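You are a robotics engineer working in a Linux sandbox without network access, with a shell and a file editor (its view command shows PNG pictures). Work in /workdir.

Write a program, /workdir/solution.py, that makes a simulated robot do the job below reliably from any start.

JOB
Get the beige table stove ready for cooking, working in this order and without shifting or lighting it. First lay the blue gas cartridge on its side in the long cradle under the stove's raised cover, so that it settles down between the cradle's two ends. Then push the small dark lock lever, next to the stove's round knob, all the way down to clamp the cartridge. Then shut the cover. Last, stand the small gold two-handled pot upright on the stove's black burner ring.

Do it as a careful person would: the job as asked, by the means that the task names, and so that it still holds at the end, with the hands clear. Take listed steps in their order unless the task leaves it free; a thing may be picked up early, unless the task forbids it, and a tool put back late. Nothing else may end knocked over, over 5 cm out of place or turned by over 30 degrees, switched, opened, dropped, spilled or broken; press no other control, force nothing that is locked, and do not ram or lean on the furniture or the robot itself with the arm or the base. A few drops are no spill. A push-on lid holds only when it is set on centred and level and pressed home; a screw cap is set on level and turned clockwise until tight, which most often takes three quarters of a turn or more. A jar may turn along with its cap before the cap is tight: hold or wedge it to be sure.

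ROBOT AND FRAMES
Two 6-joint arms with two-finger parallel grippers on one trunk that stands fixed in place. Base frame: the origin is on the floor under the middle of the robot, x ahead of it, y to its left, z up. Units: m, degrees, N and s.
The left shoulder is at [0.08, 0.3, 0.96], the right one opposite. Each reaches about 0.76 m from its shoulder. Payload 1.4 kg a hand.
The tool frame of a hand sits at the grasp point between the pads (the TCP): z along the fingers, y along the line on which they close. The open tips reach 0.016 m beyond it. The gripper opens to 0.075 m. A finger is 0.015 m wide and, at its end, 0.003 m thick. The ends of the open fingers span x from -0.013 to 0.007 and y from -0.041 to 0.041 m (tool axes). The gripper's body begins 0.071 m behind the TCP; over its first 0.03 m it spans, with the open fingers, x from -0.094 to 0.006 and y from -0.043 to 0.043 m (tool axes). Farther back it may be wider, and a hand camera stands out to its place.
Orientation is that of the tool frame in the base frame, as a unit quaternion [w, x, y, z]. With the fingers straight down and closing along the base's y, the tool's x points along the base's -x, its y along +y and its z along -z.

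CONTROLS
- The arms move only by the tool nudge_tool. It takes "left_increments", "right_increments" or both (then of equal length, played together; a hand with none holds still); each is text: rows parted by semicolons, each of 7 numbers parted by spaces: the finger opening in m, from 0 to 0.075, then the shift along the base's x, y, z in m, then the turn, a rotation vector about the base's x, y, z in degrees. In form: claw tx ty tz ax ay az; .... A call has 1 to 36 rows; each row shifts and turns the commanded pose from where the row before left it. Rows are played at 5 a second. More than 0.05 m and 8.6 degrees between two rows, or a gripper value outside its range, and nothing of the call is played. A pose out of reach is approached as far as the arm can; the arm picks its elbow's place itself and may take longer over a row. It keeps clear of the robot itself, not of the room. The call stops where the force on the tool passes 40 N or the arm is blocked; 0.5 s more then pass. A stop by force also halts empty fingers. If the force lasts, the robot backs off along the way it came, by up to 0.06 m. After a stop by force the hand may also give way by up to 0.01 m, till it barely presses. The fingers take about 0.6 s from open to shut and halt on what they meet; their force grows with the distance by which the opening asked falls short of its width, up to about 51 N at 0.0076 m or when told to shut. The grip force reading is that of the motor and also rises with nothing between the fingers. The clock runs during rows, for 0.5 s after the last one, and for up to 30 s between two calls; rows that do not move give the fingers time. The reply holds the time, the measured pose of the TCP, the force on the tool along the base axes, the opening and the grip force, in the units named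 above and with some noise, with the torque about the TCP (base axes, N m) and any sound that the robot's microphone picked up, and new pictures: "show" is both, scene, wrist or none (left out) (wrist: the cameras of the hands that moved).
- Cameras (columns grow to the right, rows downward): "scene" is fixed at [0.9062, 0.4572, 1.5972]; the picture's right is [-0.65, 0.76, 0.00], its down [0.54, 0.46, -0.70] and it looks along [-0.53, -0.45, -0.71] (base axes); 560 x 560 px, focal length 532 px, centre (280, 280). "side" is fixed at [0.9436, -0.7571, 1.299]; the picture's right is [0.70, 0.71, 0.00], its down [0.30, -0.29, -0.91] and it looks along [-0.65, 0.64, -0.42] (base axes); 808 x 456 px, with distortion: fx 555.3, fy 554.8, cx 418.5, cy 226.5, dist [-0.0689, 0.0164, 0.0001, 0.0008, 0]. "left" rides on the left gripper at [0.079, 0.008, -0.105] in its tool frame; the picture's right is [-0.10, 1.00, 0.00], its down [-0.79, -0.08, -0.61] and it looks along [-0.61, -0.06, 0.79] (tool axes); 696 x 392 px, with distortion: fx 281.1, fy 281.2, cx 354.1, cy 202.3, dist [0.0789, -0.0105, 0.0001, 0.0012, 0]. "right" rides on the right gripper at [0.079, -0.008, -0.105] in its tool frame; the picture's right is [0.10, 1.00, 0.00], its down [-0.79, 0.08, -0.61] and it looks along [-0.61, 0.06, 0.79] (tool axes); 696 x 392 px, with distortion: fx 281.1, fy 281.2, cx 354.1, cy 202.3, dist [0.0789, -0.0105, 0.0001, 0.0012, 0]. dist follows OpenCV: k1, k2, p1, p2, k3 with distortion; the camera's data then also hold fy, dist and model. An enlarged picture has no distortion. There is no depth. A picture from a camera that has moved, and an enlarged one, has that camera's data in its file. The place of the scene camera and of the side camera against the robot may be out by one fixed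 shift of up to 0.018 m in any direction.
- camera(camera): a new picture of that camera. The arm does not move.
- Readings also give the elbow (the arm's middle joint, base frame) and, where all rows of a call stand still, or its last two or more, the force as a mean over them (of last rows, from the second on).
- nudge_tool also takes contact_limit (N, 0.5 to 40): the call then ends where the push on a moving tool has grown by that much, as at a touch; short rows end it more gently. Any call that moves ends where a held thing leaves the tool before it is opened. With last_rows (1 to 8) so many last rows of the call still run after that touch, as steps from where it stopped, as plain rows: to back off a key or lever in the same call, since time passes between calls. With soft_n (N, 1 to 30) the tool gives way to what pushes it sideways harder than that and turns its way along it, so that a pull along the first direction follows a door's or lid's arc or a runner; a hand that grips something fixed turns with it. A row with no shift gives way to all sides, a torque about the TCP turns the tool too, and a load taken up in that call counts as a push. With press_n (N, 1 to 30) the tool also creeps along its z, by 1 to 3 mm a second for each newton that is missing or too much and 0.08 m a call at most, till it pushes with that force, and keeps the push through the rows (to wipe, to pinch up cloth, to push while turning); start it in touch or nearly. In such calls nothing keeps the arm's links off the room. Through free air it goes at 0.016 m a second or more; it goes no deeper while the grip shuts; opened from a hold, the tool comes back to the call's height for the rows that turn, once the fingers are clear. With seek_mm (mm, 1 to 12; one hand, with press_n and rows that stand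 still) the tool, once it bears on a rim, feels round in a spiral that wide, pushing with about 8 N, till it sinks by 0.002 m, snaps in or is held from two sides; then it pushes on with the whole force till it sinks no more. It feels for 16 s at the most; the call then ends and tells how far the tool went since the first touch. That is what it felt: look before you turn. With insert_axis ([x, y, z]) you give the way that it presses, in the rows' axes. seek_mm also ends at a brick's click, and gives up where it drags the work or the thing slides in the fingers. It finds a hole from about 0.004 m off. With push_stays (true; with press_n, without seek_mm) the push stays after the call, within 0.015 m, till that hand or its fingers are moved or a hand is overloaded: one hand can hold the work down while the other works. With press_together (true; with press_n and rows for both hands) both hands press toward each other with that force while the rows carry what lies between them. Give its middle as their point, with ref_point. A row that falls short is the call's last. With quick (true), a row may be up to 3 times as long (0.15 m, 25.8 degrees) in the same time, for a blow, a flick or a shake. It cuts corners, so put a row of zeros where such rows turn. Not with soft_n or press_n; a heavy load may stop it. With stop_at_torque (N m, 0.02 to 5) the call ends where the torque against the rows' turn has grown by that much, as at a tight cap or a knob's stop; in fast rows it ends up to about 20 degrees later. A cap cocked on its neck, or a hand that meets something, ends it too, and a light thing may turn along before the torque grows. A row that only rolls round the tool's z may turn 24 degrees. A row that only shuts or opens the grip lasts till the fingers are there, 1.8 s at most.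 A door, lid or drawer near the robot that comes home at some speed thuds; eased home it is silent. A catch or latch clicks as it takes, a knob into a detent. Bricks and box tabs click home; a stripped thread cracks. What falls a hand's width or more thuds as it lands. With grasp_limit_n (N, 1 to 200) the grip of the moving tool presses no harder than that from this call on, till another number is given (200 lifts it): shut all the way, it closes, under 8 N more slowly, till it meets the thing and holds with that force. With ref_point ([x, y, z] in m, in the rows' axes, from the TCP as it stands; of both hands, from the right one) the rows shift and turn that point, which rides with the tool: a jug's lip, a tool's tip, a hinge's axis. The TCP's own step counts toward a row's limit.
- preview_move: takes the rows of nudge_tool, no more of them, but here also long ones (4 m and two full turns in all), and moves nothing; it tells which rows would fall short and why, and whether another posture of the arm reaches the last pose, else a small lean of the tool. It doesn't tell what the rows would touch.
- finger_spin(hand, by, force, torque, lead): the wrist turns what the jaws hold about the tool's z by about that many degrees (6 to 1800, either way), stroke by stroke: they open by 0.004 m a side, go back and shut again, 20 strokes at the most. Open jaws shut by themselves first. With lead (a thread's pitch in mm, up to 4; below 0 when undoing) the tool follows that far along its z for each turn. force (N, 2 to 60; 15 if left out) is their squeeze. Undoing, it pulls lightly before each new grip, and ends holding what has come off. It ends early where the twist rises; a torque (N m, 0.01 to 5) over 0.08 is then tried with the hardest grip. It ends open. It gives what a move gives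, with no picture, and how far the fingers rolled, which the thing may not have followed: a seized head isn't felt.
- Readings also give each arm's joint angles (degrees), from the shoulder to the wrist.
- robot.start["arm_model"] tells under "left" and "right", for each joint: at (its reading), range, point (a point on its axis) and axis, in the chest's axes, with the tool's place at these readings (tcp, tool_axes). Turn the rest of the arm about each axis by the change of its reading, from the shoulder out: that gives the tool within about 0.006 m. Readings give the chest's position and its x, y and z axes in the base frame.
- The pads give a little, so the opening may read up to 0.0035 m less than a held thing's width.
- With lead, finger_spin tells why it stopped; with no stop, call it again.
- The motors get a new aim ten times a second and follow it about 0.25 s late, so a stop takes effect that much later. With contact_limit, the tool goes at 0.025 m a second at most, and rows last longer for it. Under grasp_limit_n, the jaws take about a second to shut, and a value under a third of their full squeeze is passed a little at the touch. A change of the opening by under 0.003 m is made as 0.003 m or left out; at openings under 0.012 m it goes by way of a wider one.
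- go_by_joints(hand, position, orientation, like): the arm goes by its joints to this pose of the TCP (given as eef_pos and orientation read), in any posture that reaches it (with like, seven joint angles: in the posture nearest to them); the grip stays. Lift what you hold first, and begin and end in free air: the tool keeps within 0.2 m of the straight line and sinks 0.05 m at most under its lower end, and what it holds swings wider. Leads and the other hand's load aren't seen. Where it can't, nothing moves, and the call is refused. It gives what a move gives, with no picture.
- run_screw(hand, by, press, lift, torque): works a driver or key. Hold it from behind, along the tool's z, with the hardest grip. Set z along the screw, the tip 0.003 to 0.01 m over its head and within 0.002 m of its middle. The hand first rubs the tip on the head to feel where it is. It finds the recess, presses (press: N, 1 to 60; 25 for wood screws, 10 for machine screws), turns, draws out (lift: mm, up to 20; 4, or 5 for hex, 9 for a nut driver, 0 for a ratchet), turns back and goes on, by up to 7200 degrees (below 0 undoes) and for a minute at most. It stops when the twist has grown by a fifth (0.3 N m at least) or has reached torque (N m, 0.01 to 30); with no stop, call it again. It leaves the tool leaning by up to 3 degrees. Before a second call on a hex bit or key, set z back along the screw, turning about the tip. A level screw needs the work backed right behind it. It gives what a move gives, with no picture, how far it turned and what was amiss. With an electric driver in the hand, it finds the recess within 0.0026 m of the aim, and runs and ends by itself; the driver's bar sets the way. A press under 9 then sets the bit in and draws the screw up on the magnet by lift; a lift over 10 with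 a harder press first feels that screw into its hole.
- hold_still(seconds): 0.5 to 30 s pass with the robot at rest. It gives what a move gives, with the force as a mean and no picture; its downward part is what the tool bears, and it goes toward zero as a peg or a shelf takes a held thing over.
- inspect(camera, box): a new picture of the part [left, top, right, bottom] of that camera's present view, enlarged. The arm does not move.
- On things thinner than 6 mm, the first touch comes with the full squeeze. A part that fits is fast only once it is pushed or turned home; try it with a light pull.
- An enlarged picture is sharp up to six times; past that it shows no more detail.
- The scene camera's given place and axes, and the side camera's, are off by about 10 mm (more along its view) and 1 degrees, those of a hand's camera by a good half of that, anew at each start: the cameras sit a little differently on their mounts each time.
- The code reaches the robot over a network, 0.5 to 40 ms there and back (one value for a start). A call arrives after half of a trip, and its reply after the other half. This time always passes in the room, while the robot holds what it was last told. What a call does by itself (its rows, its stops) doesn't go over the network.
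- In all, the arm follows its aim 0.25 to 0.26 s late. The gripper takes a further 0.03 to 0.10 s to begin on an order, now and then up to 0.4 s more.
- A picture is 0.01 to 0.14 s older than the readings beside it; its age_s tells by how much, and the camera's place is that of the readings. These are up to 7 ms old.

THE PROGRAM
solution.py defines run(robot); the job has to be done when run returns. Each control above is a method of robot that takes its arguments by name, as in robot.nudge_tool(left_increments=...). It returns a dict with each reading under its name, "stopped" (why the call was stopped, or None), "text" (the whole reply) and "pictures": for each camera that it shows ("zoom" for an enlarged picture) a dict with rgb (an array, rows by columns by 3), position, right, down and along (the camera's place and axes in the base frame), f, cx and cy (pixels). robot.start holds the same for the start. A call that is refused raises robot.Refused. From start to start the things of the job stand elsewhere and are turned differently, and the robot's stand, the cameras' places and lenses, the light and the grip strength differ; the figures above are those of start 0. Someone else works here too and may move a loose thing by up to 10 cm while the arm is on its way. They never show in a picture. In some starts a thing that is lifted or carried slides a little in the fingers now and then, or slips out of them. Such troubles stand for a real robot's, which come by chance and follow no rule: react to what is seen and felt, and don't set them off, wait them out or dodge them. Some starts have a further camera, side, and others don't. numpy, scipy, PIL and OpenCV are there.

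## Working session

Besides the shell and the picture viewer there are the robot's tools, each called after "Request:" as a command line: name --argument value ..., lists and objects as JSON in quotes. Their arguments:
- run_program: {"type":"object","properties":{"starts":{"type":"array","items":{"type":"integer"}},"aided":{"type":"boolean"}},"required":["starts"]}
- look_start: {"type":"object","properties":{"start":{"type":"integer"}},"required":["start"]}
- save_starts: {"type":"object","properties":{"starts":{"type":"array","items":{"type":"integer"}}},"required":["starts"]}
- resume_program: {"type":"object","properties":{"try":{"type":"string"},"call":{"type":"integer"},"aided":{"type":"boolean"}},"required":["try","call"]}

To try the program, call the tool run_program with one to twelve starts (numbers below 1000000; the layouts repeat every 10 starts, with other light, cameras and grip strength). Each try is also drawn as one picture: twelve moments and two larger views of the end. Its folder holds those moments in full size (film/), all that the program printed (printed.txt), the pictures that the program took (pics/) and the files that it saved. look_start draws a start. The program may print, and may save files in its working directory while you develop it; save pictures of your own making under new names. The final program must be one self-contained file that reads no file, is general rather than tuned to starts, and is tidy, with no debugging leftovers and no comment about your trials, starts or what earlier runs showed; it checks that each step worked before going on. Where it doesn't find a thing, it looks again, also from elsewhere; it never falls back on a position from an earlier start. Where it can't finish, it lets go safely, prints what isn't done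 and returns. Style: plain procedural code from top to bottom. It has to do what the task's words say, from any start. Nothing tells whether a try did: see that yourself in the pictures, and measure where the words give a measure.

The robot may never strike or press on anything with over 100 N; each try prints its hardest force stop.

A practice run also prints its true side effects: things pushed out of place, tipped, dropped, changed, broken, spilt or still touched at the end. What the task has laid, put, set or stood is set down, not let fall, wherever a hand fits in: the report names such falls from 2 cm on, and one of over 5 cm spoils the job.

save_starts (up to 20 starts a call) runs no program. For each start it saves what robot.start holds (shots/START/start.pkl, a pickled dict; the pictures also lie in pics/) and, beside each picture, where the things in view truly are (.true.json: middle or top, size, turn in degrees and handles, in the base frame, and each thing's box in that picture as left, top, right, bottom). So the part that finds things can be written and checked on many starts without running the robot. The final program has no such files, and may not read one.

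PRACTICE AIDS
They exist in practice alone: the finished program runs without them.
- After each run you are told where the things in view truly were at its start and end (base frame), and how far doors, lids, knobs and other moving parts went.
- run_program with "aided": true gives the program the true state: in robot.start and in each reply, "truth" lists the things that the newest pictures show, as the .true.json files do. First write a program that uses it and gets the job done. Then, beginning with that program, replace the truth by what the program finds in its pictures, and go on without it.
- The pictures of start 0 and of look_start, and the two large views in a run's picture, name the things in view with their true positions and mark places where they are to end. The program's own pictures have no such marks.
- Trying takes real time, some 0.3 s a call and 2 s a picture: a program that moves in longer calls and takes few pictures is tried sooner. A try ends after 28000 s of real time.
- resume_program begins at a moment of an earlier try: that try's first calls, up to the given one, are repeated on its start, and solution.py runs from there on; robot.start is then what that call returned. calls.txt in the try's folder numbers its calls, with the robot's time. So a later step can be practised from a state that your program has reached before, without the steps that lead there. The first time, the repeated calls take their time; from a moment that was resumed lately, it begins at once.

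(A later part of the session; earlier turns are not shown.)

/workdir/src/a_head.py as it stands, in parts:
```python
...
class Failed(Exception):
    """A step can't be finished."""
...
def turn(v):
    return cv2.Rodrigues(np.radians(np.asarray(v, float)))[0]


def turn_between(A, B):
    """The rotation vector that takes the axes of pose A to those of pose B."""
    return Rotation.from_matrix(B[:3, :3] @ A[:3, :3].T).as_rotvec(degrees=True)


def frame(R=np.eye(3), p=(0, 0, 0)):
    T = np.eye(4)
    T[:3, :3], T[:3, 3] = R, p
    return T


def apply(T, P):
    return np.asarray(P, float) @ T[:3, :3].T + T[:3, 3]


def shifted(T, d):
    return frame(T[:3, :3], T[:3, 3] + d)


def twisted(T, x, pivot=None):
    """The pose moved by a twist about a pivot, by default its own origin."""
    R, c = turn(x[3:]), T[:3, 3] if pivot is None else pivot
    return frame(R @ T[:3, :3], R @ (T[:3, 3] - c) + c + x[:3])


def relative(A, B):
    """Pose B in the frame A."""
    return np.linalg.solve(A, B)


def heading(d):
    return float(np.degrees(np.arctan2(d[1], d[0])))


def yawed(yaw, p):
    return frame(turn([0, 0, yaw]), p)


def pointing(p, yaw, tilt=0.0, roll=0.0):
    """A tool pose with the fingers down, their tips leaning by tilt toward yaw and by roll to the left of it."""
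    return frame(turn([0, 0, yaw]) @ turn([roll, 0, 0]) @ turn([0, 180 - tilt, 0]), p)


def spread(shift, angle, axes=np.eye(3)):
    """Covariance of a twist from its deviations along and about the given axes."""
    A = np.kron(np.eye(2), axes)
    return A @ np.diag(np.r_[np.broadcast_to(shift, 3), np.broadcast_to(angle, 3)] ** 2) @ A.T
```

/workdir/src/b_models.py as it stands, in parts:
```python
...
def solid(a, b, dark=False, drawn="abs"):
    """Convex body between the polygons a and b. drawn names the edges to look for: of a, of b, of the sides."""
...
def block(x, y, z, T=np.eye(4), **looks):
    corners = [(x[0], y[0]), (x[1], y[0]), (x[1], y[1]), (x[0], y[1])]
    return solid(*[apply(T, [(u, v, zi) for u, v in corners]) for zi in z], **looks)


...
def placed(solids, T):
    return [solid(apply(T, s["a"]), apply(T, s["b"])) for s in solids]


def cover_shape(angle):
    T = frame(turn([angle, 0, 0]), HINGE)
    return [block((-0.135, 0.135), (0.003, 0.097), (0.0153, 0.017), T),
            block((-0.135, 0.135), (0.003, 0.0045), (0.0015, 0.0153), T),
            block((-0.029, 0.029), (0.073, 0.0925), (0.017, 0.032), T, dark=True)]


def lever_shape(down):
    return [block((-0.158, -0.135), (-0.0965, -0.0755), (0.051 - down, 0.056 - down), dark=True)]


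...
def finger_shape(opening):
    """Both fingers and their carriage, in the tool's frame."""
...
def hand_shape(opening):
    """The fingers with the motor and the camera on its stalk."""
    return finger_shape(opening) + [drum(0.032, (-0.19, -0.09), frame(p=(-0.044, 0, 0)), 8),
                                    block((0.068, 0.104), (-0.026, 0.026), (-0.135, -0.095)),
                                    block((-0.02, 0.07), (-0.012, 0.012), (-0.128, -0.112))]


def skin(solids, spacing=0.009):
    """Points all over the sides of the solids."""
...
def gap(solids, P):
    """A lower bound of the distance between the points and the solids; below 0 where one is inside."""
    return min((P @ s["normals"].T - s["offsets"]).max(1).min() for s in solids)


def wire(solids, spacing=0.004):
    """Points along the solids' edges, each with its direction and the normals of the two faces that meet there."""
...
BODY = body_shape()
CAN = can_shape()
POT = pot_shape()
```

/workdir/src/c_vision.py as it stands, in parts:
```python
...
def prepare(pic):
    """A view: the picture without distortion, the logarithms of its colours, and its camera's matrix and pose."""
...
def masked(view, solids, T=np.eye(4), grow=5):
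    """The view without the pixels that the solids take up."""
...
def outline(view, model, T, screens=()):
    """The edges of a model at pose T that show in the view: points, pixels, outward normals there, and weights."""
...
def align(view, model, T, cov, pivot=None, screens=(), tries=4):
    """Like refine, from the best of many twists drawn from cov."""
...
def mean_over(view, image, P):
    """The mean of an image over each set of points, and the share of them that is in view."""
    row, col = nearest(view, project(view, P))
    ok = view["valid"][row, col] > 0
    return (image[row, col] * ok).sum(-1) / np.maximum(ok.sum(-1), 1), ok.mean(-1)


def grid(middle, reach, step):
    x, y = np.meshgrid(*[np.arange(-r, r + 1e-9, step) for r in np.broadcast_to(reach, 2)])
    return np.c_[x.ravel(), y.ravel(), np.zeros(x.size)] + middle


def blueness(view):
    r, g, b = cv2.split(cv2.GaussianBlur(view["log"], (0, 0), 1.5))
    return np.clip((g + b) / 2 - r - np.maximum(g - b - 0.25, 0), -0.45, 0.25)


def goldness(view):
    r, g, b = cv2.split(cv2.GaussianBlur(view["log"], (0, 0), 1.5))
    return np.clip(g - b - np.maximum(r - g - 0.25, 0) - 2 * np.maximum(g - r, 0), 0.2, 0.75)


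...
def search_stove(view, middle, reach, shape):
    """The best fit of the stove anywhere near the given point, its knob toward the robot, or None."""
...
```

```bash
cd /workdir; cat > src/d_arms.py <<'E'
# ---------------------------------------------------------------- arms

def new_hand(start, name):
    """A hand's state: its arm's geometry, what is known of its errors, and what it holds."""
    m = start["arm_model"][name]
    keep = [i for i, (low, high) in enumerate(m["range"]) if high > low]
    chest = frame(np.array(start["chest axes"]).T, start["chest position"])
    axes = np.array(m["axis"], float)[keep] @ chest[:3, :3].T
    u, _, vt = np.linalg.svd(np.array(m["tool_axes"]).T)
    return SimpleNamespace(
        name=name, keep=keep, home=np.array(m["at"], float)[keep], range=np.array(m["range"], float)[keep],
        axes=axes / np.linalg.norm(axes, axis=1)[:, None], points=apply(chest, np.array(m["point"])[keep]),
        tool=chest @ frame(u @ vt, m["tcp"]), opening=OPEN, held=None, grip=None, mount=None, looked=None,
        error=np.zeros(12), cov=np.diag(np.r_[0.5, 0.6, 0.8, 2, 2, 2, [0.015] * 3, 1, 1, 1] ** 2))


def forward(hand, q):
    """The tool's pose at these joint angles, the joints' places, and the tool's twist per degree of each."""
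    R, t, axes, points = np.eye(3), np.zeros(3), [], []
    for axis, point, angle in zip(hand.axes, hand.points, q - hand.home):
        axes.append(R @ axis)
        points.append(R @ point + t)
        Q = turn(axis * angle)
        t, R = t + R @ (point - Q @ point), R @ Q
    T, axes, points = frame(R, t) @ hand.tool, np.array(axes), np.array(points)
    return T, points, np.c_[np.radians(np.cross(axes, T[:3, 3] - points)), axes].T


def error_map(hand, q):
    """Maps the hand's errors, an offset for each joint and a free twist, to its twist away from where it is read."""
    return np.c_[forward(hand, q)[2], np.eye(6)]


def truly_at(hand, q):
    T, points, J = forward(hand, q)
    return twisted(T, J @ hand.error[:6] + hand.error[6:]), points, J


def inverse(hand, T):
    """The joint angles that truly bring the tool to T, whatever their ranges; None if it is too far."""
    q, scale = hand.home.copy(), np.r_[1, 1, 1, [0.0035] * 3]
    for _ in range(30):
        now, _, J = truly_at(hand, q)
        miss, J = np.r_[T[:3, 3] - now[:3, 3], turn_between(now, T)] * scale, J * scale[:, None]
        if np.linalg.norm(miss) < 2e-4:
            return (q + 180) % 360 - 180
        step = np.linalg.solve(J.T @ J + 3e-8 * np.eye(6), J.T @ miss)
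        q += step * np.minimum(1, 25 / np.r_[[np.abs(step[:5]).max()] * 5, 1])
    return None


def slack(hand, T):
    """Degrees that the joints have to spare at this pose, the elbow's counted from nearly straight."""
    q = inverse(hand, T)
    if q is None:
        return -90.0
    return float(min((q - hand.range[:, 0]).min(), (hand.range[:, 1] - q).min(), (q[2] - 28) / 2))


def joints(w, hand):
    return np.array(w.now[hand.name + "_joint angles"], float)[hand.keep]


def width(w, hand):
    return float(w.now[hand.name + "_gripper_width"])


def read_pose(w, hand):
    a, b, c, d = w.now[hand.name + "_orientation"]
    return frame(Rotation.from_quat([b, c, d, a]).as_matrix(), w.now[hand.name + "_eef_pos"])


def tool_pose(w, hand):
    """Where the tool truly is, as far as is known."""
    return twisted(read_pose(w, hand), error_map(hand, joints(w, hand)) @ hand.error)


def outward(hand, p):
    """The level direction from the shoulder to a point, and the distance."""
    d = (p - hand.points[0]) * [1, 1, 0]
    return d / np.linalg.norm(d), np.linalg.norm(d)


# ---------------------------------------------------------------- moves

def play(w, hand, rows, **options):
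    """Play twists as rows; True if they all ran."""
    lines = ["%.4f " % hand.opening + " ".join("%.5f" % v for v in row) for row in rows]
    for i in range(0, len(lines), 36):
        w.now = w.robot.nudge_tool(**{hand.name + "_increments": ";".join(lines[i:i + 36])}, **options)
        if w.now["stopped"]:
            return False
    return True


def rows_along(poses, step):
    rows = []
    for A, B in zip(poses, poses[1:]):
        x = np.r_[B[:3, 3] - A[:3, 3], turn_between(A, B)]
        n = 1 + int(max(np.linalg.norm(x[:3]) / step, np.linalg.norm(x[3:]) / 8.4))
        rows += [x / n] * n
    return rows


def straight(w, hand, *poses, step=0.015, **options):
    """Move the tool in straight lines through these poses."""
    q = inverse(hand, poses[-1])
    error = error_map(hand, joints(w, hand) if q is None else q) @ hand.error
    return play(w, hand, rows_along([read_pose(w, hand)] + [twisted(T, -error) for T in poses], step), **options)


def settle(w, hand, T, within=0.0015, tries=4):
    """Go to a pose nearby and make up for the joints' friction."""
    for _ in range(tries):
        now = tool_pose(w, hand)
        if np.linalg.norm(T[:3, 3] - now[:3, 3]) < within and np.linalg.norm(turn_between(now, T)) < 1.2:
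            break
        if not straight(w, hand, T):
            break


def set_grip(w, hand, opening, **options):
    hand.opening = float(np.clip(opening, 0, OPEN))
    play(w, hand, np.zeros((3, 6)), **options)


def stove_shape(w):
    return BODY + cover_shape(w.cover) + lever_shape(w.lever)


def loose_things(w, but=None):
    """The shapes of the cartridge and the pot where they were last seen, unless a hand holds them."""
    held = [hand.held for hand in w.hands.values()]
    return [s for name, T in w.things.items() if name != but and name not in held and T is not None
            for s in placed(SHAPES[name], T)]


def obstacles(w, but=None):
    table = block((-2, 2), (-2, 2), (-0.05, 0))
    return placed(stove_shape(w) + [table], w.stove) + loose_things(w, but)


def hand_points(w, hand):
    held = [apply(hand.grip, skin(SHAPES[hand.held], 0.015))] if hand.held else []
    return np.vstack([skin(hand_shape(width(w, hand)))] + held)


def raised(w, hand, T, points, height):
    """A pose within reach above T, and if need be nearer to the shoulder, at which all points clear that height."""
    lift = max(0.0, w.stove[2, 3] + height - apply(T, points)[:, 2].min())
    for pull in np.arange(0, 0.2, 0.02):
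        U = shifted(T, lift * UP - pull * outward(hand, T[:3, 3])[0])
        if slack(hand, U) > 3:
            return U
    return None


def travel(w, hand, goal, step=0.035):
    """Go through free air to a pose, over the things in the way; True if the whole way was run."""
    start, points, solids = tool_pose(w, hand), hand_points(w, hand), obstacles(w)
    if slack(hand, goal) < 0:
        raise Failed("the %s hand can't reach the place" % hand.name)
    wanted = min(0.02, *(gap(solids, apply(T, points)) - 0.003 for T in (start, goal)))
    ways = [[]]
    for height in (0.14, 0.18, 0.21):
        a, b = (raised(w, hand, T, points, height) for T in (start, goal))
        ways += [way for way in ([a], [b], [a, b]) if all(T is not None for T in way)]
    best, path = -1.0, None
    for way in ways:
        corners = [joints(w, hand)] + [inverse(hand, T) for T in way + [goal]]
        qs = corners[:1]
        for q in corners[1:]:
            far = np.linalg.norm(forward(hand, q)[0][:3, 3] - forward(hand, qs[-1])[0][:3, 3])
            qs += list(np.linspace(qs[-1], q, 2 + int(max(1.15 * far / step, np.abs(q - qs[-1]).max() / 7)))[1:])
        room = min(gap(solids, apply(truly_at(hand, a + t * (b - a))[0], points))
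                   for a, b in zip(qs, qs[1:]) for t in (0.33, 0.67, 1))
        if room > best:
            best, path = room, qs
        if room >= wanted:
            break
    if best < min(wanted, 0.004):
        raise Failed("the %s hand has no free way" % hand.name)
    return play(w, hand, rows_along([forward(hand, q)[0] for q in path], 0.049))


E
sed -i 's/^POT = pot_shape()$/POT = pot_shape()\nSHAPES = {"can": CAN, "pot": POT}/' src/b_models.py
cat > src/e_looks.py <<'E'
# ---------------------------------------------------------------- looking

def hand_picture(w, hand):
    """A view from the hand at rest; its pose is still the one that came with the picture."""
    play(w, hand, np.zeros((1, 6)), show="wrist")
    pictures = w.now["pictures"] if hand.name in w.now.get("pictures", {}) else \
        w.robot.camera(camera=hand.name)["pictures"]
    return prepare(pictures[hand.name])


def calibrate(w, hand):
    """Find the camera's seat on the hand from where it sees the fingers, at two openings."""
    mounts, scores = [], []
    for opening in (0.04, OPEN):
        set_grip(w, hand, opening)
        view, T = hand_picture(w, hand), read_pose(w, hand)
        fit = align(view, wire(finger_shape(width(w, hand)), 0.002), T,
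                    spread((0.005, 0.005, 0.008), 0.3, view["pose"][:3, :3]), view["pose"][:3, 3], tries=8)
        mounts.append(relative(fit.pose, view["pose"]))
        scores.append(fit.score)
    hand.mount = mounts[int(np.argmax(scores))]
    agree = np.linalg.norm(mounts[0][:3, 3] - mounts[1][:3, 3]) < 0.003
    if agree:
        hand.mount[:3, 3] = (mounts[0][:3, 3] + 2 * mounts[1][:3, 3]) / 3
    return agree and min(scores) > 0.4


def look(w, hand):
    """A view from the hand without its fingers. Where the stove shows, that corrects the hand's pose."""
    view = hand_picture(w, hand)
    T, H = tool_pose(w, hand), error_map(hand, joints(w, hand))
    view["pose"] = T @ hand.mount
    view = masked(view, finger_shape(width(w, hand)), T)
    if hand.looked is not None:
        way = np.linalg.norm(T[:3, 3] - hand.looked[:3, 3]) + 0.002 * np.linalg.norm(turn_between(hand.looked, T))
        hand.cov[6:, 6:] += spread(0.0015 + 0.015 * way, 0.4 + 2 * way)
    hand.looked, cov = T, H @ hand.cov @ H.T
    bare = masked(view, SHAPES[hand.held], T @ hand.grip, 8) if hand.held else view
    fit = align(bare, wire(stove_shape(w)), w.stove, cov, T[:3, 3], loose_things(w))
    view["anchored"] = fit.score > 0.36 and fit.seen > 40 and fit.odd < 7
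    if view["anchored"]:
        gain = hand.cov @ H.T @ np.linalg.inv(cov)
        hand.error = hand.error - gain @ fit.twist
        hand.cov = hand.cov - gain @ (cov - fit.cov) @ gain.T
        view["pose"] = tool_pose(w, hand) @ hand.mount
    return view


def room_view(w, camera):
    """A view from a fixed camera without the arms, its pose corrected by the stove if that is known."""
    view = prepare(w.robot.camera(camera=camera)["pictures"][camera])
    for hand in w.hands.values():
        T, points, _ = truly_at(hand, joints(w, hand))
        links = [solid(a + cube, b + cube) for a, b in zip(points[1:], points[2:])
                 for cube in 0.03 * np.array([[[1, 1, 1], [-1, 1, -1], [-1, -1, 1], [1, -1, -1]]])]
        view = masked(masked(view, links), hand_shape(width(w, hand)), T, 2)
    if w.stove is not None:
        eye = view["pose"][:3, 3]
        fit = align(view, wire(stove_shape(w)), w.stove, spread(0.015, 1.0), eye, loose_things(w))
        view["anchored"] = fit.score > 0.38 and fit.seen > 100
        if view["anchored"]:
            view["pose"] = w.stove @ relative(fit.pose, view["pose"])
    return view


def viewpoint(w, hand, target, swing=0.0):
    """A high pose from which the hand's camera sees the target clear of the fingers."""
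    out, far = outward(hand, target)
    for height, tilt in product((0.27, 0.24, 0.21), (22, 16, 10, 28, 34, 40)):
        T = pointing(target * [1, 1, 0] + (w.stove[2, 3] + height) * UP, heading(out) + swing, tilt)
        eye = apply(T, (0.079, 0, -0.105))
        ahead = turn([0, 0, swing]) @ out
        back = (eye[2] - target[2]) * np.tan(np.radians(tilt + 19)) - (target - eye) @ ahead
        T = shifted(T, -back * ahead)
        if outward(hand, T[:3, 3])[1] > 0.19 and slack(hand, T) > 4:
            return T
    return pointing(hand.points[0] * [1, 1, 0] + 0.22 * out + (w.stove[2, 3] + 0.24) * UP, heading(out), 8)


def park(w, hand):
    """Take the hand back to a high place beside the stove."""
    out = turn([0, 0, 10 * np.sign(hand.points[0][1])]) @ [1, 0, 0]
    travel(w, hand, pointing(hand.points[0] * [1, 1, 0] + 0.21 * out + (w.stove[2, 3] + 0.26) * UP, heading(out), 20))


def find_stove(w):
    """Search the fixed cameras' pictures for the stove, then those of the hands."""
    middle = np.array([0.5, 0.0, w.robot.start["chest position"][2] - 0.18])
    for camera in w.cameras * 2 + list(HANDS):
        if camera in HANDS:
            hand = w.hands[camera]
            view = masked(hand_picture(w, hand), finger_shape(width(w, hand)), read_pose(w, hand), 20)
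        else:
            w.stove, known = None, w.stove
            view, w.stove = room_view(w, camera), known
        fit = search_stove(view, middle, (0.2, 0.25), stove_shape(w))
        if fit is not None:
            w.stove = yawed(heading(fit.pose[:3, 0]), fit.pose[:3, 3])
            return
    raise Failed("the stove isn't to be seen")


def search(w, name, view, middle, reach):
    """Search a view for the cartridge or the pot on the table, and note where it is."""
    middle = middle * [1, 1, 0] + (w.stove[2, 3] + (CAN_RADIUS if name == "can" else 0)) * UP
    screens = placed(stove_shape(w), w.stove) + loose_things(w, name)
    fit = (search_can if name == "can" else search_pot)(view, middle, reach, screens)
    if fit is not None:
        w.things[name] = yawed(heading(fit.pose[:3, 0]), fit.pose[:3, 3])
    return fit is not None


def locate(w, hand, name):
    """Find a thing on the table: roughly in a fixed camera's picture, then from the hand."""
    side = np.sign(hand.points[0][1])
    beside = [apply(w.stove, (x, side * y, 0)) for x, y in ((0, 0.35), (0, 0.55), (0.18, 0.3), (0.2, 0))]
    for target in beside:
        w.things[name] = None
        if any(search(w, name, room_view(w, camera), beside[0], 0.3) for camera in w.cameras):
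            travel(w, hand, viewpoint(w, hand, w.things[name][:3, 3]))
            if search(w, name, look(w, hand), w.things[name][:3, 3], 0.15):
                return
        w.things[name] = None
        travel(w, hand, viewpoint(w, hand, target))
        if search(w, name, look(w, hand), target, 0.25):
            return
    raise Failed("the %s isn't to be seen" % {"can": "cartridge", "pot": "pot"}[name])


def follow(w, hand, name):
    """Look whether a thing on the table is still where it was, and note its place anew. False if it isn't."""
    view, T = look(w, hand), w.things[name]
    screens = placed(stove_shape(w), w.stove)
    angles = (0.1, 1.5, 2) if name == "can" else (1, 1, 2)
    fit = align(view, wire(SHAPES[name], 0.003), T, spread(0.004, angles, T[:3, :3]), None, screens)
    if fit.score > 0.38 and fit.seen > 25 and fit.odd < 6 and coloured(view, name, fit.pose):
        w.things[name] = yawed(heading(fit.pose[:3, 0]), fit.pose[:3, 3])
        return True
    return False


def coloured(view, name, T):
    """Whether the picture has the thing's colour where the thing would be."""
    if name == "can":
        return mean_over(view, blueness(view), apply(T, grid((-0.025, 0, 0.01), (0.055, 0.015), 0.005)))[0] > -0.25
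    return mean_over(view, goldness(view), apply(T, grid(POT_HEIGHT * UP, 0.045, 0.009)))[0] > 0.42


def check_grip(w, hand, view):
    """Find how the held thing sits in the fingers; False if it doesn't show there."""
    T = tool_pose(w, hand)
    pose = T @ hand.grip
    if hand.held == "can":
        cov = spread((0.006, 0.0015, 0.004), (0.1, 4, 1.5), pose[:3, :3])
    else:
        cov = spread(0.004, 4)
    fit = align(view, wire(SHAPES[hand.held], 0.003), pose, cov, T[:3, 3])
    if fit.score < 0.3 or fit.seen < 20:
        return False
    hand.grip = relative(T, fit.pose)
    return True


E
cat > src/f_can.py <<'E'
# ---------------------------------------------------------------- the cartridge

def can_grasp(side, along, tilt, roll=0.0):
    """The tool's pose in the cartridge's frame; side is 1 with the camera toward the nozzle, -1 the other way."""
    return frame(turn([roll, 0, 0])) @ pointing((along, 0, 0.003), 90 + 90 * side, tilt)


def seat_pose(w, above=0.0):
    return w.stove @ yawed(180, SEAT + above * UP)


def plan_can_grasp(w, hand, can, final):
    """The best way to take a cartridge lying at that pose, or None. A final grasp also suits the cradle."""
    points, solids = skin(hand_shape(OPEN)), obstacles(w, "can")[:]
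    stove = placed(stove_shape(w), w.stove)
    if final:
        ways = product((1,), (-0.006, 0.006, 0.018, -0.018), (20, 24, 15), (0, 10, -10, 20, -20))
    else:
        ways = product((1, -1), (-0.006, 0.01, -0.022, 0.025, -0.04, -0.055), (10, 0, 20, 28), (0, 10, -10, 20, -20))
    for way in sorted(ways, key=lambda way: abs(way[1] + 0.006) / 0.012 + abs(way[3]) / 8):
        poses = [shifted(can @ can_grasp(*way), z * can[:3, :3] @ turn([way[3], 0, 0])[:, 2]) for z in (0, 0.035, 0.07)]
        if min(gap(stove, apply(T, points)) for T in poses) < 0.012 or gap(solids, apply(poses[0], points)) < 0.003:
            continue
        if final:
            poses += [seat_pose(w, z) @ can_grasp(*way[:3]) for z in (0, 0.08)]
        if all(slack(hand, T) > 4 for T in (poses[0], *poses[2:])):
            return way
    return None


def take_can(w, hand, way):
    """Come down on the cartridge, watching it, and grip it. False if it has moved or isn't gripped."""
    def above(z):
        can = w.things["can"]
        return shifted(can @ can_grasp(*way), z * can[:3, :3] @ turn([way[3], 0, 0])[:, 2])

    travel(w, hand, above(0.07))
    for z in (0.045, 0.0):
        if not follow(w, hand, "can"):
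            straight(w, hand, above(0.07))
            return False
        settle(w, hand, above(z + 0.02), 0.002, 3)
        settle(w, hand, above(z), 0.002, 3)
    if follow(w, hand, "can"):
        settle(w, hand, above(0.0), 0.0025, 2)
        set_grip(w, hand, 0.0)
        if 0.058 < width(w, hand) < 0.069:
            hand.held, hand.grip = "can", np.linalg.inv(can_grasp(*way[:3]))
            return True
        set_grip(w, hand, OPEN)
    straight(w, hand, above(0.07))
    return False


def holds(w, hand):
    """Whether the thing is still in the fingers. If not, they open and its place counts as unknown."""
    if hand.held and width(w, hand) < {"can": 0.056, "pot": 0.0004}[hand.held]:
        w.things[hand.held], hand.held = None, None
    return hand.held is not None


def level_can(T):
    return yawed(heading(T[:3, 0]), T[:3, 3])


def carry(w, hand, *poses, **options):
    """Move the held thing in straight lines through these poses; False if it was lost on the way."""
    straight(w, hand, *[T @ np.linalg.inv(hand.grip) for T in poses], **options)
    return holds(w, hand)


def clear_of_cover(w, can):
    """The pose to which a cartridge has to be drawn out from under the raised cover."""
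    reach = apply(relative(w.stove, can), skin(CAN, 0.03))
    reach = reach[np.abs(reach[:, 0]) < 0.16]
    pull = max(0.0, reach[:, 1].max() + 0.262) if len(reach) and reach[:, 1].min() < HINGE[1] else 0.0
    return shifted(can, -pull * w.stove[:3, 1])


def plan_rest(w, hand, way):
    """A place on the table where the cartridge, taken that way, can be laid to be taken anew for the cradle."""
    can = w.things["can"]
    spots = apply(w.stove, grid((-0.01, -0.39, CAN_RADIUS), (0.03, 0.045), 0.03))
    spots = sorted(spots, key=lambda p: np.linalg.norm(p - can[:3, 3]) + outward(hand, p)[1])
    for spot, swing in product(spots, (0, 35, 72, -72)):
        if way[0] < 0 or swing == 0:
            pass
        rest = yawed(heading(outward(hand, spot)[0]) + 180 + swing, spot)
        options = [rest]
        if abs(swing) == 72:
            first = (heading(can[:3, 0]) - heading(outward(hand, spot)[0]) + 180) % 360 - 180
            options = [yawed(heading(outward(hand, spot)[0]) + np.sign(first * swing) * 102, spot)]
        for rest in options:
            if min(slack(hand, shifted(rest, z * UP) @ can_grasp(*way[:3])) for z in (0, 0.07)) > 4 \
                    and plan_can_grasp(w, hand, rest, True):
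                return rest
    raise Failed("there is no place to turn the cartridge")


def lay_aside(w, hand, rest):
    """Carry the cartridge close over the table to another place, and lay it down."""
    can = level_can(tool_pose(w, hand) @ hand.grip)
    lift = 0.015 * UP
    ends = [inverse(hand, T @ np.linalg.inv(hand.grip)) for T in (can, rest)]
    swing = (heading(rest[:3, 0]) - heading(can[:3, 0]) + 180) % 360 - 180
    if ends[0] is not None and swing * (ends[1][5] - ends[0][5]) * hand.axes[5][2] < 0 and abs(swing) > 60:
        swing -= 360 * np.sign(swing)
    path = [shifted(can, lift), shifted(clear_of_cover(w, can), lift)]
    path += [yawed(heading(can[:3, 0]) + t * swing, rest[:3, 3] + lift) for t in (0, 0.33, 0.67, 1)]
    if not carry(w, hand, *path):
        return
    check_grip(w, hand, look(w, hand))
    carry(w, hand, shifted(rest, -0.002 * UP), step=0.005)
    settle(w, hand, shifted(rest, -0.001 * UP) @ np.linalg.inv(hand.grip), 0.003, 2)
    let_go(w, hand, OPEN, 0.07)


def let_go(w, hand, opening, lift):
    T = tool_pose(w, hand)
    if hand.held:
        pose = T @ hand.grip
        w.things[hand.held], hand.held = level_can(pose), None
    set_grip(w, hand, opening)
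    straight(w, hand, shifted(T, 0.5 * lift * UP), step=0.008)
    straight(w, hand, shifted(T, lift * UP))


def lay_in_cradle(w, hand):
    """Carry the held cartridge over the cover, line it up with the cradle and lay it in."""
    can = level_can(tool_pose(w, hand) @ hand.grip)
    out = clear_of_cover(w, can)
    if not carry(w, hand, shifted(can, 0.012 * UP), shifted(out, 0.012 * UP), shifted(out, 0.05 * UP)):
        return
    check_grip(w, hand, look(w, hand))
    travel(w, hand, seat_pose(w, 0.08) @ np.linalg.inv(hand.grip), 0.025)
    for above in (0.07, 0.045, 0.02, 0.0):
        if not holds(w, hand):
            return
        check_grip(w, hand, look(w, hand))
        settle(w, hand, seat_pose(w, above) @ np.linalg.inv(hand.grip), 0.0015, 3)
    check_grip(w, hand, look(w, hand))
    let_go(w, hand, 0.072, 0.08)


def can_in_cradle(w, hand):
    """Look whether the cartridge lies down in the cradle."""
    w.things["can"] = seat_pose(w)
    view = look(w, hand)
    T = seat_pose(w)
    fit = align(view, wire(CAN, 0.003), T, spread((0.008, 0.005, 0.004), (0.1, 3, 2), T[:3, :3]), None,
                placed(stove_shape(w), w.stove))
    ends = apply(relative(w.stove, fit.pose), [(0.09, 0, 0), (-0.09, 0, 0)])
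    if fit.score > 0.3 and coloured(view, "can", fit.pose) and ends[:, 2].max() < SEAT[2] + 0.007:
        w.things["can"] = level_can(fit.pose)
        return True
    w.things["can"] = None
    return False


def load_cartridge(w):
    hand = w.hands["right"]
    for _ in range(12):
        if w.things["can"] is None:
            set_grip(w, hand, OPEN)
            locate(w, hand, "can")
        way = plan_can_grasp(w, hand, w.things["can"], True)
        rest = None
        if way is None:
            way = plan_can_grasp(w, hand, w.things["can"], False)
            if way is None:
                raise Failed("the cartridge lies where it can't be taken")
            rest = plan_rest(w, hand, way)
        if not take_can(w, hand, way):
            w.things["can"] = None
        elif rest is not None:
            lay_aside(w, hand, rest)
        else:
            lay_in_cradle(w, hand)
            if can_in_cradle(w, hand):
                return
    raise Failed("the cartridge didn't get into the cradle")


E
cat > src/z_run.py <<'E'
# ---------------------------------------------------------------- the job

def new_world(robot):
    return SimpleNamespace(robot=robot, now=robot.start, stove=None, cover=COVER_OPEN, lever=0.0,
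                           things={"can": None, "pot": None},
                           hands={name: new_hand(robot.start, name) for name in HANDS},
                           cameras=[name for name in ("scene", "side") if name in robot.start["pictures"]])


def get_ready(w):
    """Lift the hands clear, find the stove, and calibrate the hands' cameras."""
    for hand in w.hands.values():
        straight(w, hand, shifted(tool_pose(w, hand), 0.1 * UP), step=0.025)
    find_stove(w)
    for hand in w.hands.values():
        park(w, hand)


def run(robot):
    w = new_world(robot)
    get_ready(w)
    hand = w.hands["right"]
    travel(w, hand, pointing(apply(w.stove, (-0.12, -0.42, 0.2)), -10, 0))
    calibrate(w, hand)
    park(w, hand)
    load_cartridge(w)
    park(w, hand)
E
cat > dev/wrap.py <<'E'

# ---- development wrapper (not part of the final program)
import pickle as _pk, time as _tm, traceback as _tb, sys as _sys
_log = open("log.txt", "w")
_n = [0]
_W = [None]
def _say(*a):
    _log.write(" ".join(str(x) for x in a) + "\n"); _log.flush()
def _mm(v): return np.round(np.asarray(v) * 1000, 1).tolist()
def _ps(T):
    w = _W[0]
    if T is None: return "None"
    U = relative(w.stove, T) if w is not None and w.stove is not None else T
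    return "%s h%.1f p%.1f" % (_mm(U[:3, 3]), heading(U[:3, 0]), np.degrees(np.arcsin(U[2, 0])))
def _wrap(name, after):
    f = globals()[name]
    def g(*a, **k):
        r = f(*a, **k); after(r, *a, **k); return r
    globals()[name] = g
def _after_world(r, *a): _W[0] = r
_wrap("new_world", _after_world)
def _after_play(r, w, hand, rows, **o):
    if np.abs(rows).max() == 0 and o.get("show"): return
    n = w.now
    _say("  t%.1f %s %s(%s) n%d d%s -> %s F%s w%.4f g%.0f%s%s" % (n["time"], hand.name[0], _sys._getframe(3).f_code.co_name, _sys._getframe(2).f_code.co_name, len(rows), _mm(np.sum(rows, 0)[:3]), _ps(tool_pose(w, hand)), n[hand.name + "_wrist_force"], width(w, hand), n[hand.name + "_finger_force"],
        " STOP " + str(n["stopped"]) if n["stopped"] else "", "".join(" | " + l for l in n["text"].split("\n") if "reach" in l or "sound" in l or "hear" in l)))
_wrap("play", _after_play)
def _after_align(r, view, model, T, cov, pivot=None, screens=(), tries=4):
    who = _sys._getframe(2).f_code.co_name
    if who.startswith("search"): return
    _note(who, view, [(model, r.pose, screens)])
    _say("    #%d %s score %.2f seen %.0f odd %.1f twist %s %s -> %s" % (_n[0], who, r.score, r.seen, r.odd, _mm(r.twist[:3]), np.round(r.twist[3:], 1).tolist(), _ps(r.pose) if who not in ("look", "room_view", "calibrate") else ""))
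_wrap("align", _after_align)
def _note(who, view, items):
    _n[0] += 1
    im = np.clip(np.exp(view["log"]) - 25, 0, 255).astype(np.uint8)[..., ::-1].copy()
    im[view["valid"] == 0] //= 2
    for model, T, screens in items:
        for u in outline(view, model, T, screens)["uv"]:
            cv2.circle(im, tuple(np.rint(u * 8).astype(int).tolist()), 6, (0, 255, 0), -1, cv2.LINE_AA, 3)
    cv2.imwrite("d%03d_%s.jpg" % (_n[0], who), im)
def _after_search(shape):
    def after(r, view, middle, reach, screens):
        _note("search", view, [(wire(shape), r.pose, screens)] if r else [])
        _pk.dump(({k: (v.astype(np.float16) if k == "log" else v) for k, v in view.items() if k != "kept"}, middle, reach, _W[0].stove), open("s%03d.pkl" % _n[0], "wb"))
        _say("    #%d search" % _n[0], r and "score %.2f colour %.2f seen %.0f %s" % (r.score, r.colour, r.seen, _ps(r.pose)))
    return after
_wrap("search_can", _after_search(CAN)); _wrap("search_pot", _after_search(POT))
for _name in ("plan_can_grasp", "plan_pot", "take_can", "can_in_cradle", "calibrate", "follow", "lever_depth", "cover_angle", "pot_on_ring", "take_pot"):
    if _name in globals():
        _wrap(_name, lambda r, *a, _name=_name, **k: _say(" =", _name, np.round(r, 3) if isinstance(r, (tuple, float)) and np.ndim(r[0] if isinstance(r, tuple) else r) == 0 else (r if isinstance(r, (bool, np.bool_)) or r is None else "")))
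_wrap("find_stove", lambda r, w: _say(" = stove", np.round(w.stove[:3, 3], 4), round(heading(w.stove[:3, 0]), 1)))
_run = run
def run(robot):
    t = _tm.process_time()
    try:
        _run(robot)
    except Exception:
        _say(_tb.format_exc()); print(_tb.format_exc()[-600:])
    _say("cpu %.0f" % (_tm.process_time() - t))
E
cat > build.sh <<'E'
#!/bin/bash
cd /workdir; cat src/[a-z]_*.py > final.py
if [ "$1" = final ]; then cp final.py solution.py; else cat final.py $@ dev/wrap.py > solution.py; fi
python3 -m pyflakes final.py 2>/dev/null; python3 -c "import solution" && rm -f log.txt
E
chmod +x build.sh; ./build.sh
```

```text
(no output)
```

Request:
run_program --starts '[1]'

```text
start 1: the program ran to its end; ended at 97 s after 48 calls; force stops 0; side effects: none; picture: runs/005_start1/film.png
truly, at the start (base frame, m): gas cartridge middle [0.452, -0.247, 0.813], turned -101.0 degrees; cartridge bay top [0.433, -0.065, 0.796], turned -90.0 degrees; cartridge lock lever middle [0.275, -0.034, 0.834], slid to 0.0 (shut 0.0, open 0.028); cartridge cover middle [0.422, -0.153, 0.891], turned to 115.0 degrees (shut 0.0, open 115.0); small pot middle [0.396, 0.389, 0.818], turned -15.0 degrees; table stove ring top [0.422, 0.1, 0.895], turned -90.0 degrees; table stove middle [0.422, 0.052, 0.837], turned -90.0 degrees; table stove gas inlet middle [0.326, -0.065, 0.829], slid to -0.0 (shut 0.0, open 0.009); lettuce leaf middle [0.64, -0.33, 0.79], turned -10.0 degrees; basket middle [0.64, -0.385, 0.8], turned -90.0 degrees; cartridge clamp plate middle [0.544, -0.065, 0.825], slid to 0.0 (shut 0.0, open 0.028); steel rice bowl middle [0.595, 0.485, 0.808], turned -90.0 degrees; chilli pouch middle [0.63, -0.14, 0.79], turned 0.0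 degrees; kelp pouch middle [0.63, -0.14, 0.783], turned 0.0 degrees; long spoon middle [0.745, -0.148, 0.783], turned -90.0 degrees; rice cooker cook key middle [0.697, 0.53, 0.842], slid to -0.0 (shut 0.0, open 0.002)
truly, at the end (base frame, m): gas cartridge middle [0.44, -0.063, 0.829], turned -91.0 degrees; cartridge lock lever middle [0.271, -0.033, 0.834], slid to 0.0 (shut 0.0, open 0.028); cartridge cover middle [0.415, -0.154, 0.891], turned to 115.0 degrees (shut 0.0, open 115.0); small pot middle [0.396, 0.389, 0.818], turned -15.0 degrees; table stove ring top [0.42, 0.098, 0.895], turned -91.0 degrees; table stove gas inlet middle [0.321, -0.065, 0.829], slid to -0.0 (shut 0.0, open 0.009); table stove middle [0.419, 0.051, 0.837], turned -91.0 degrees; steel rice bowl middle [0.595, 0.485, 0.808], turned -90.0 degrees; cartridge clamp plate middle [0.539, -0.069, 0.825], slid to 0.0 (shut 0.0, open 0.028); lettuce leaf middle [0.64, -0.33, 0.79], turned -10.0 degrees; floor fan vanes middle [0.012, -0.686, 0.99], turned to 0.0 degrees (shut 0.0, open 180.0); basket middle [0.64, -0.385, 0.8], turned -90.0 degrees
truly, parts that move: cartridge lock lever slides from 0 (shut) to 28 (open) mm: 0 at the start, 0 to 0 on the way, 0 at the end; cartridge cover turns from 0 (shut) to 115 (open) degrees: 115 at the start, 115 to 115 on the way, 115 at the end; table stove gas inlet slides from 0 (shut) to 9 (open) mm: -0 at the start, -0 to -0 on the way, -0 at the end; cartridge clamp plate slides from 0 (shut) to 28 (open) mm: 0 at the start, 0 to 0 on the way, 0 at the end; rice cooker cook key slides from 0 (shut) to 2 (open) mm: -0 at the start, -0 to -0 on the way, -0 at the end; floor fan vanes turns from 0 (shut) to 180 (open) degrees: 0 at the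 start, 0 to 0 on the way, 0 at the end; table stove knob turns from 0 (shut) to 150 (open) degrees: 0 at the start, 0 to 0 on the way, 0 at the end
```

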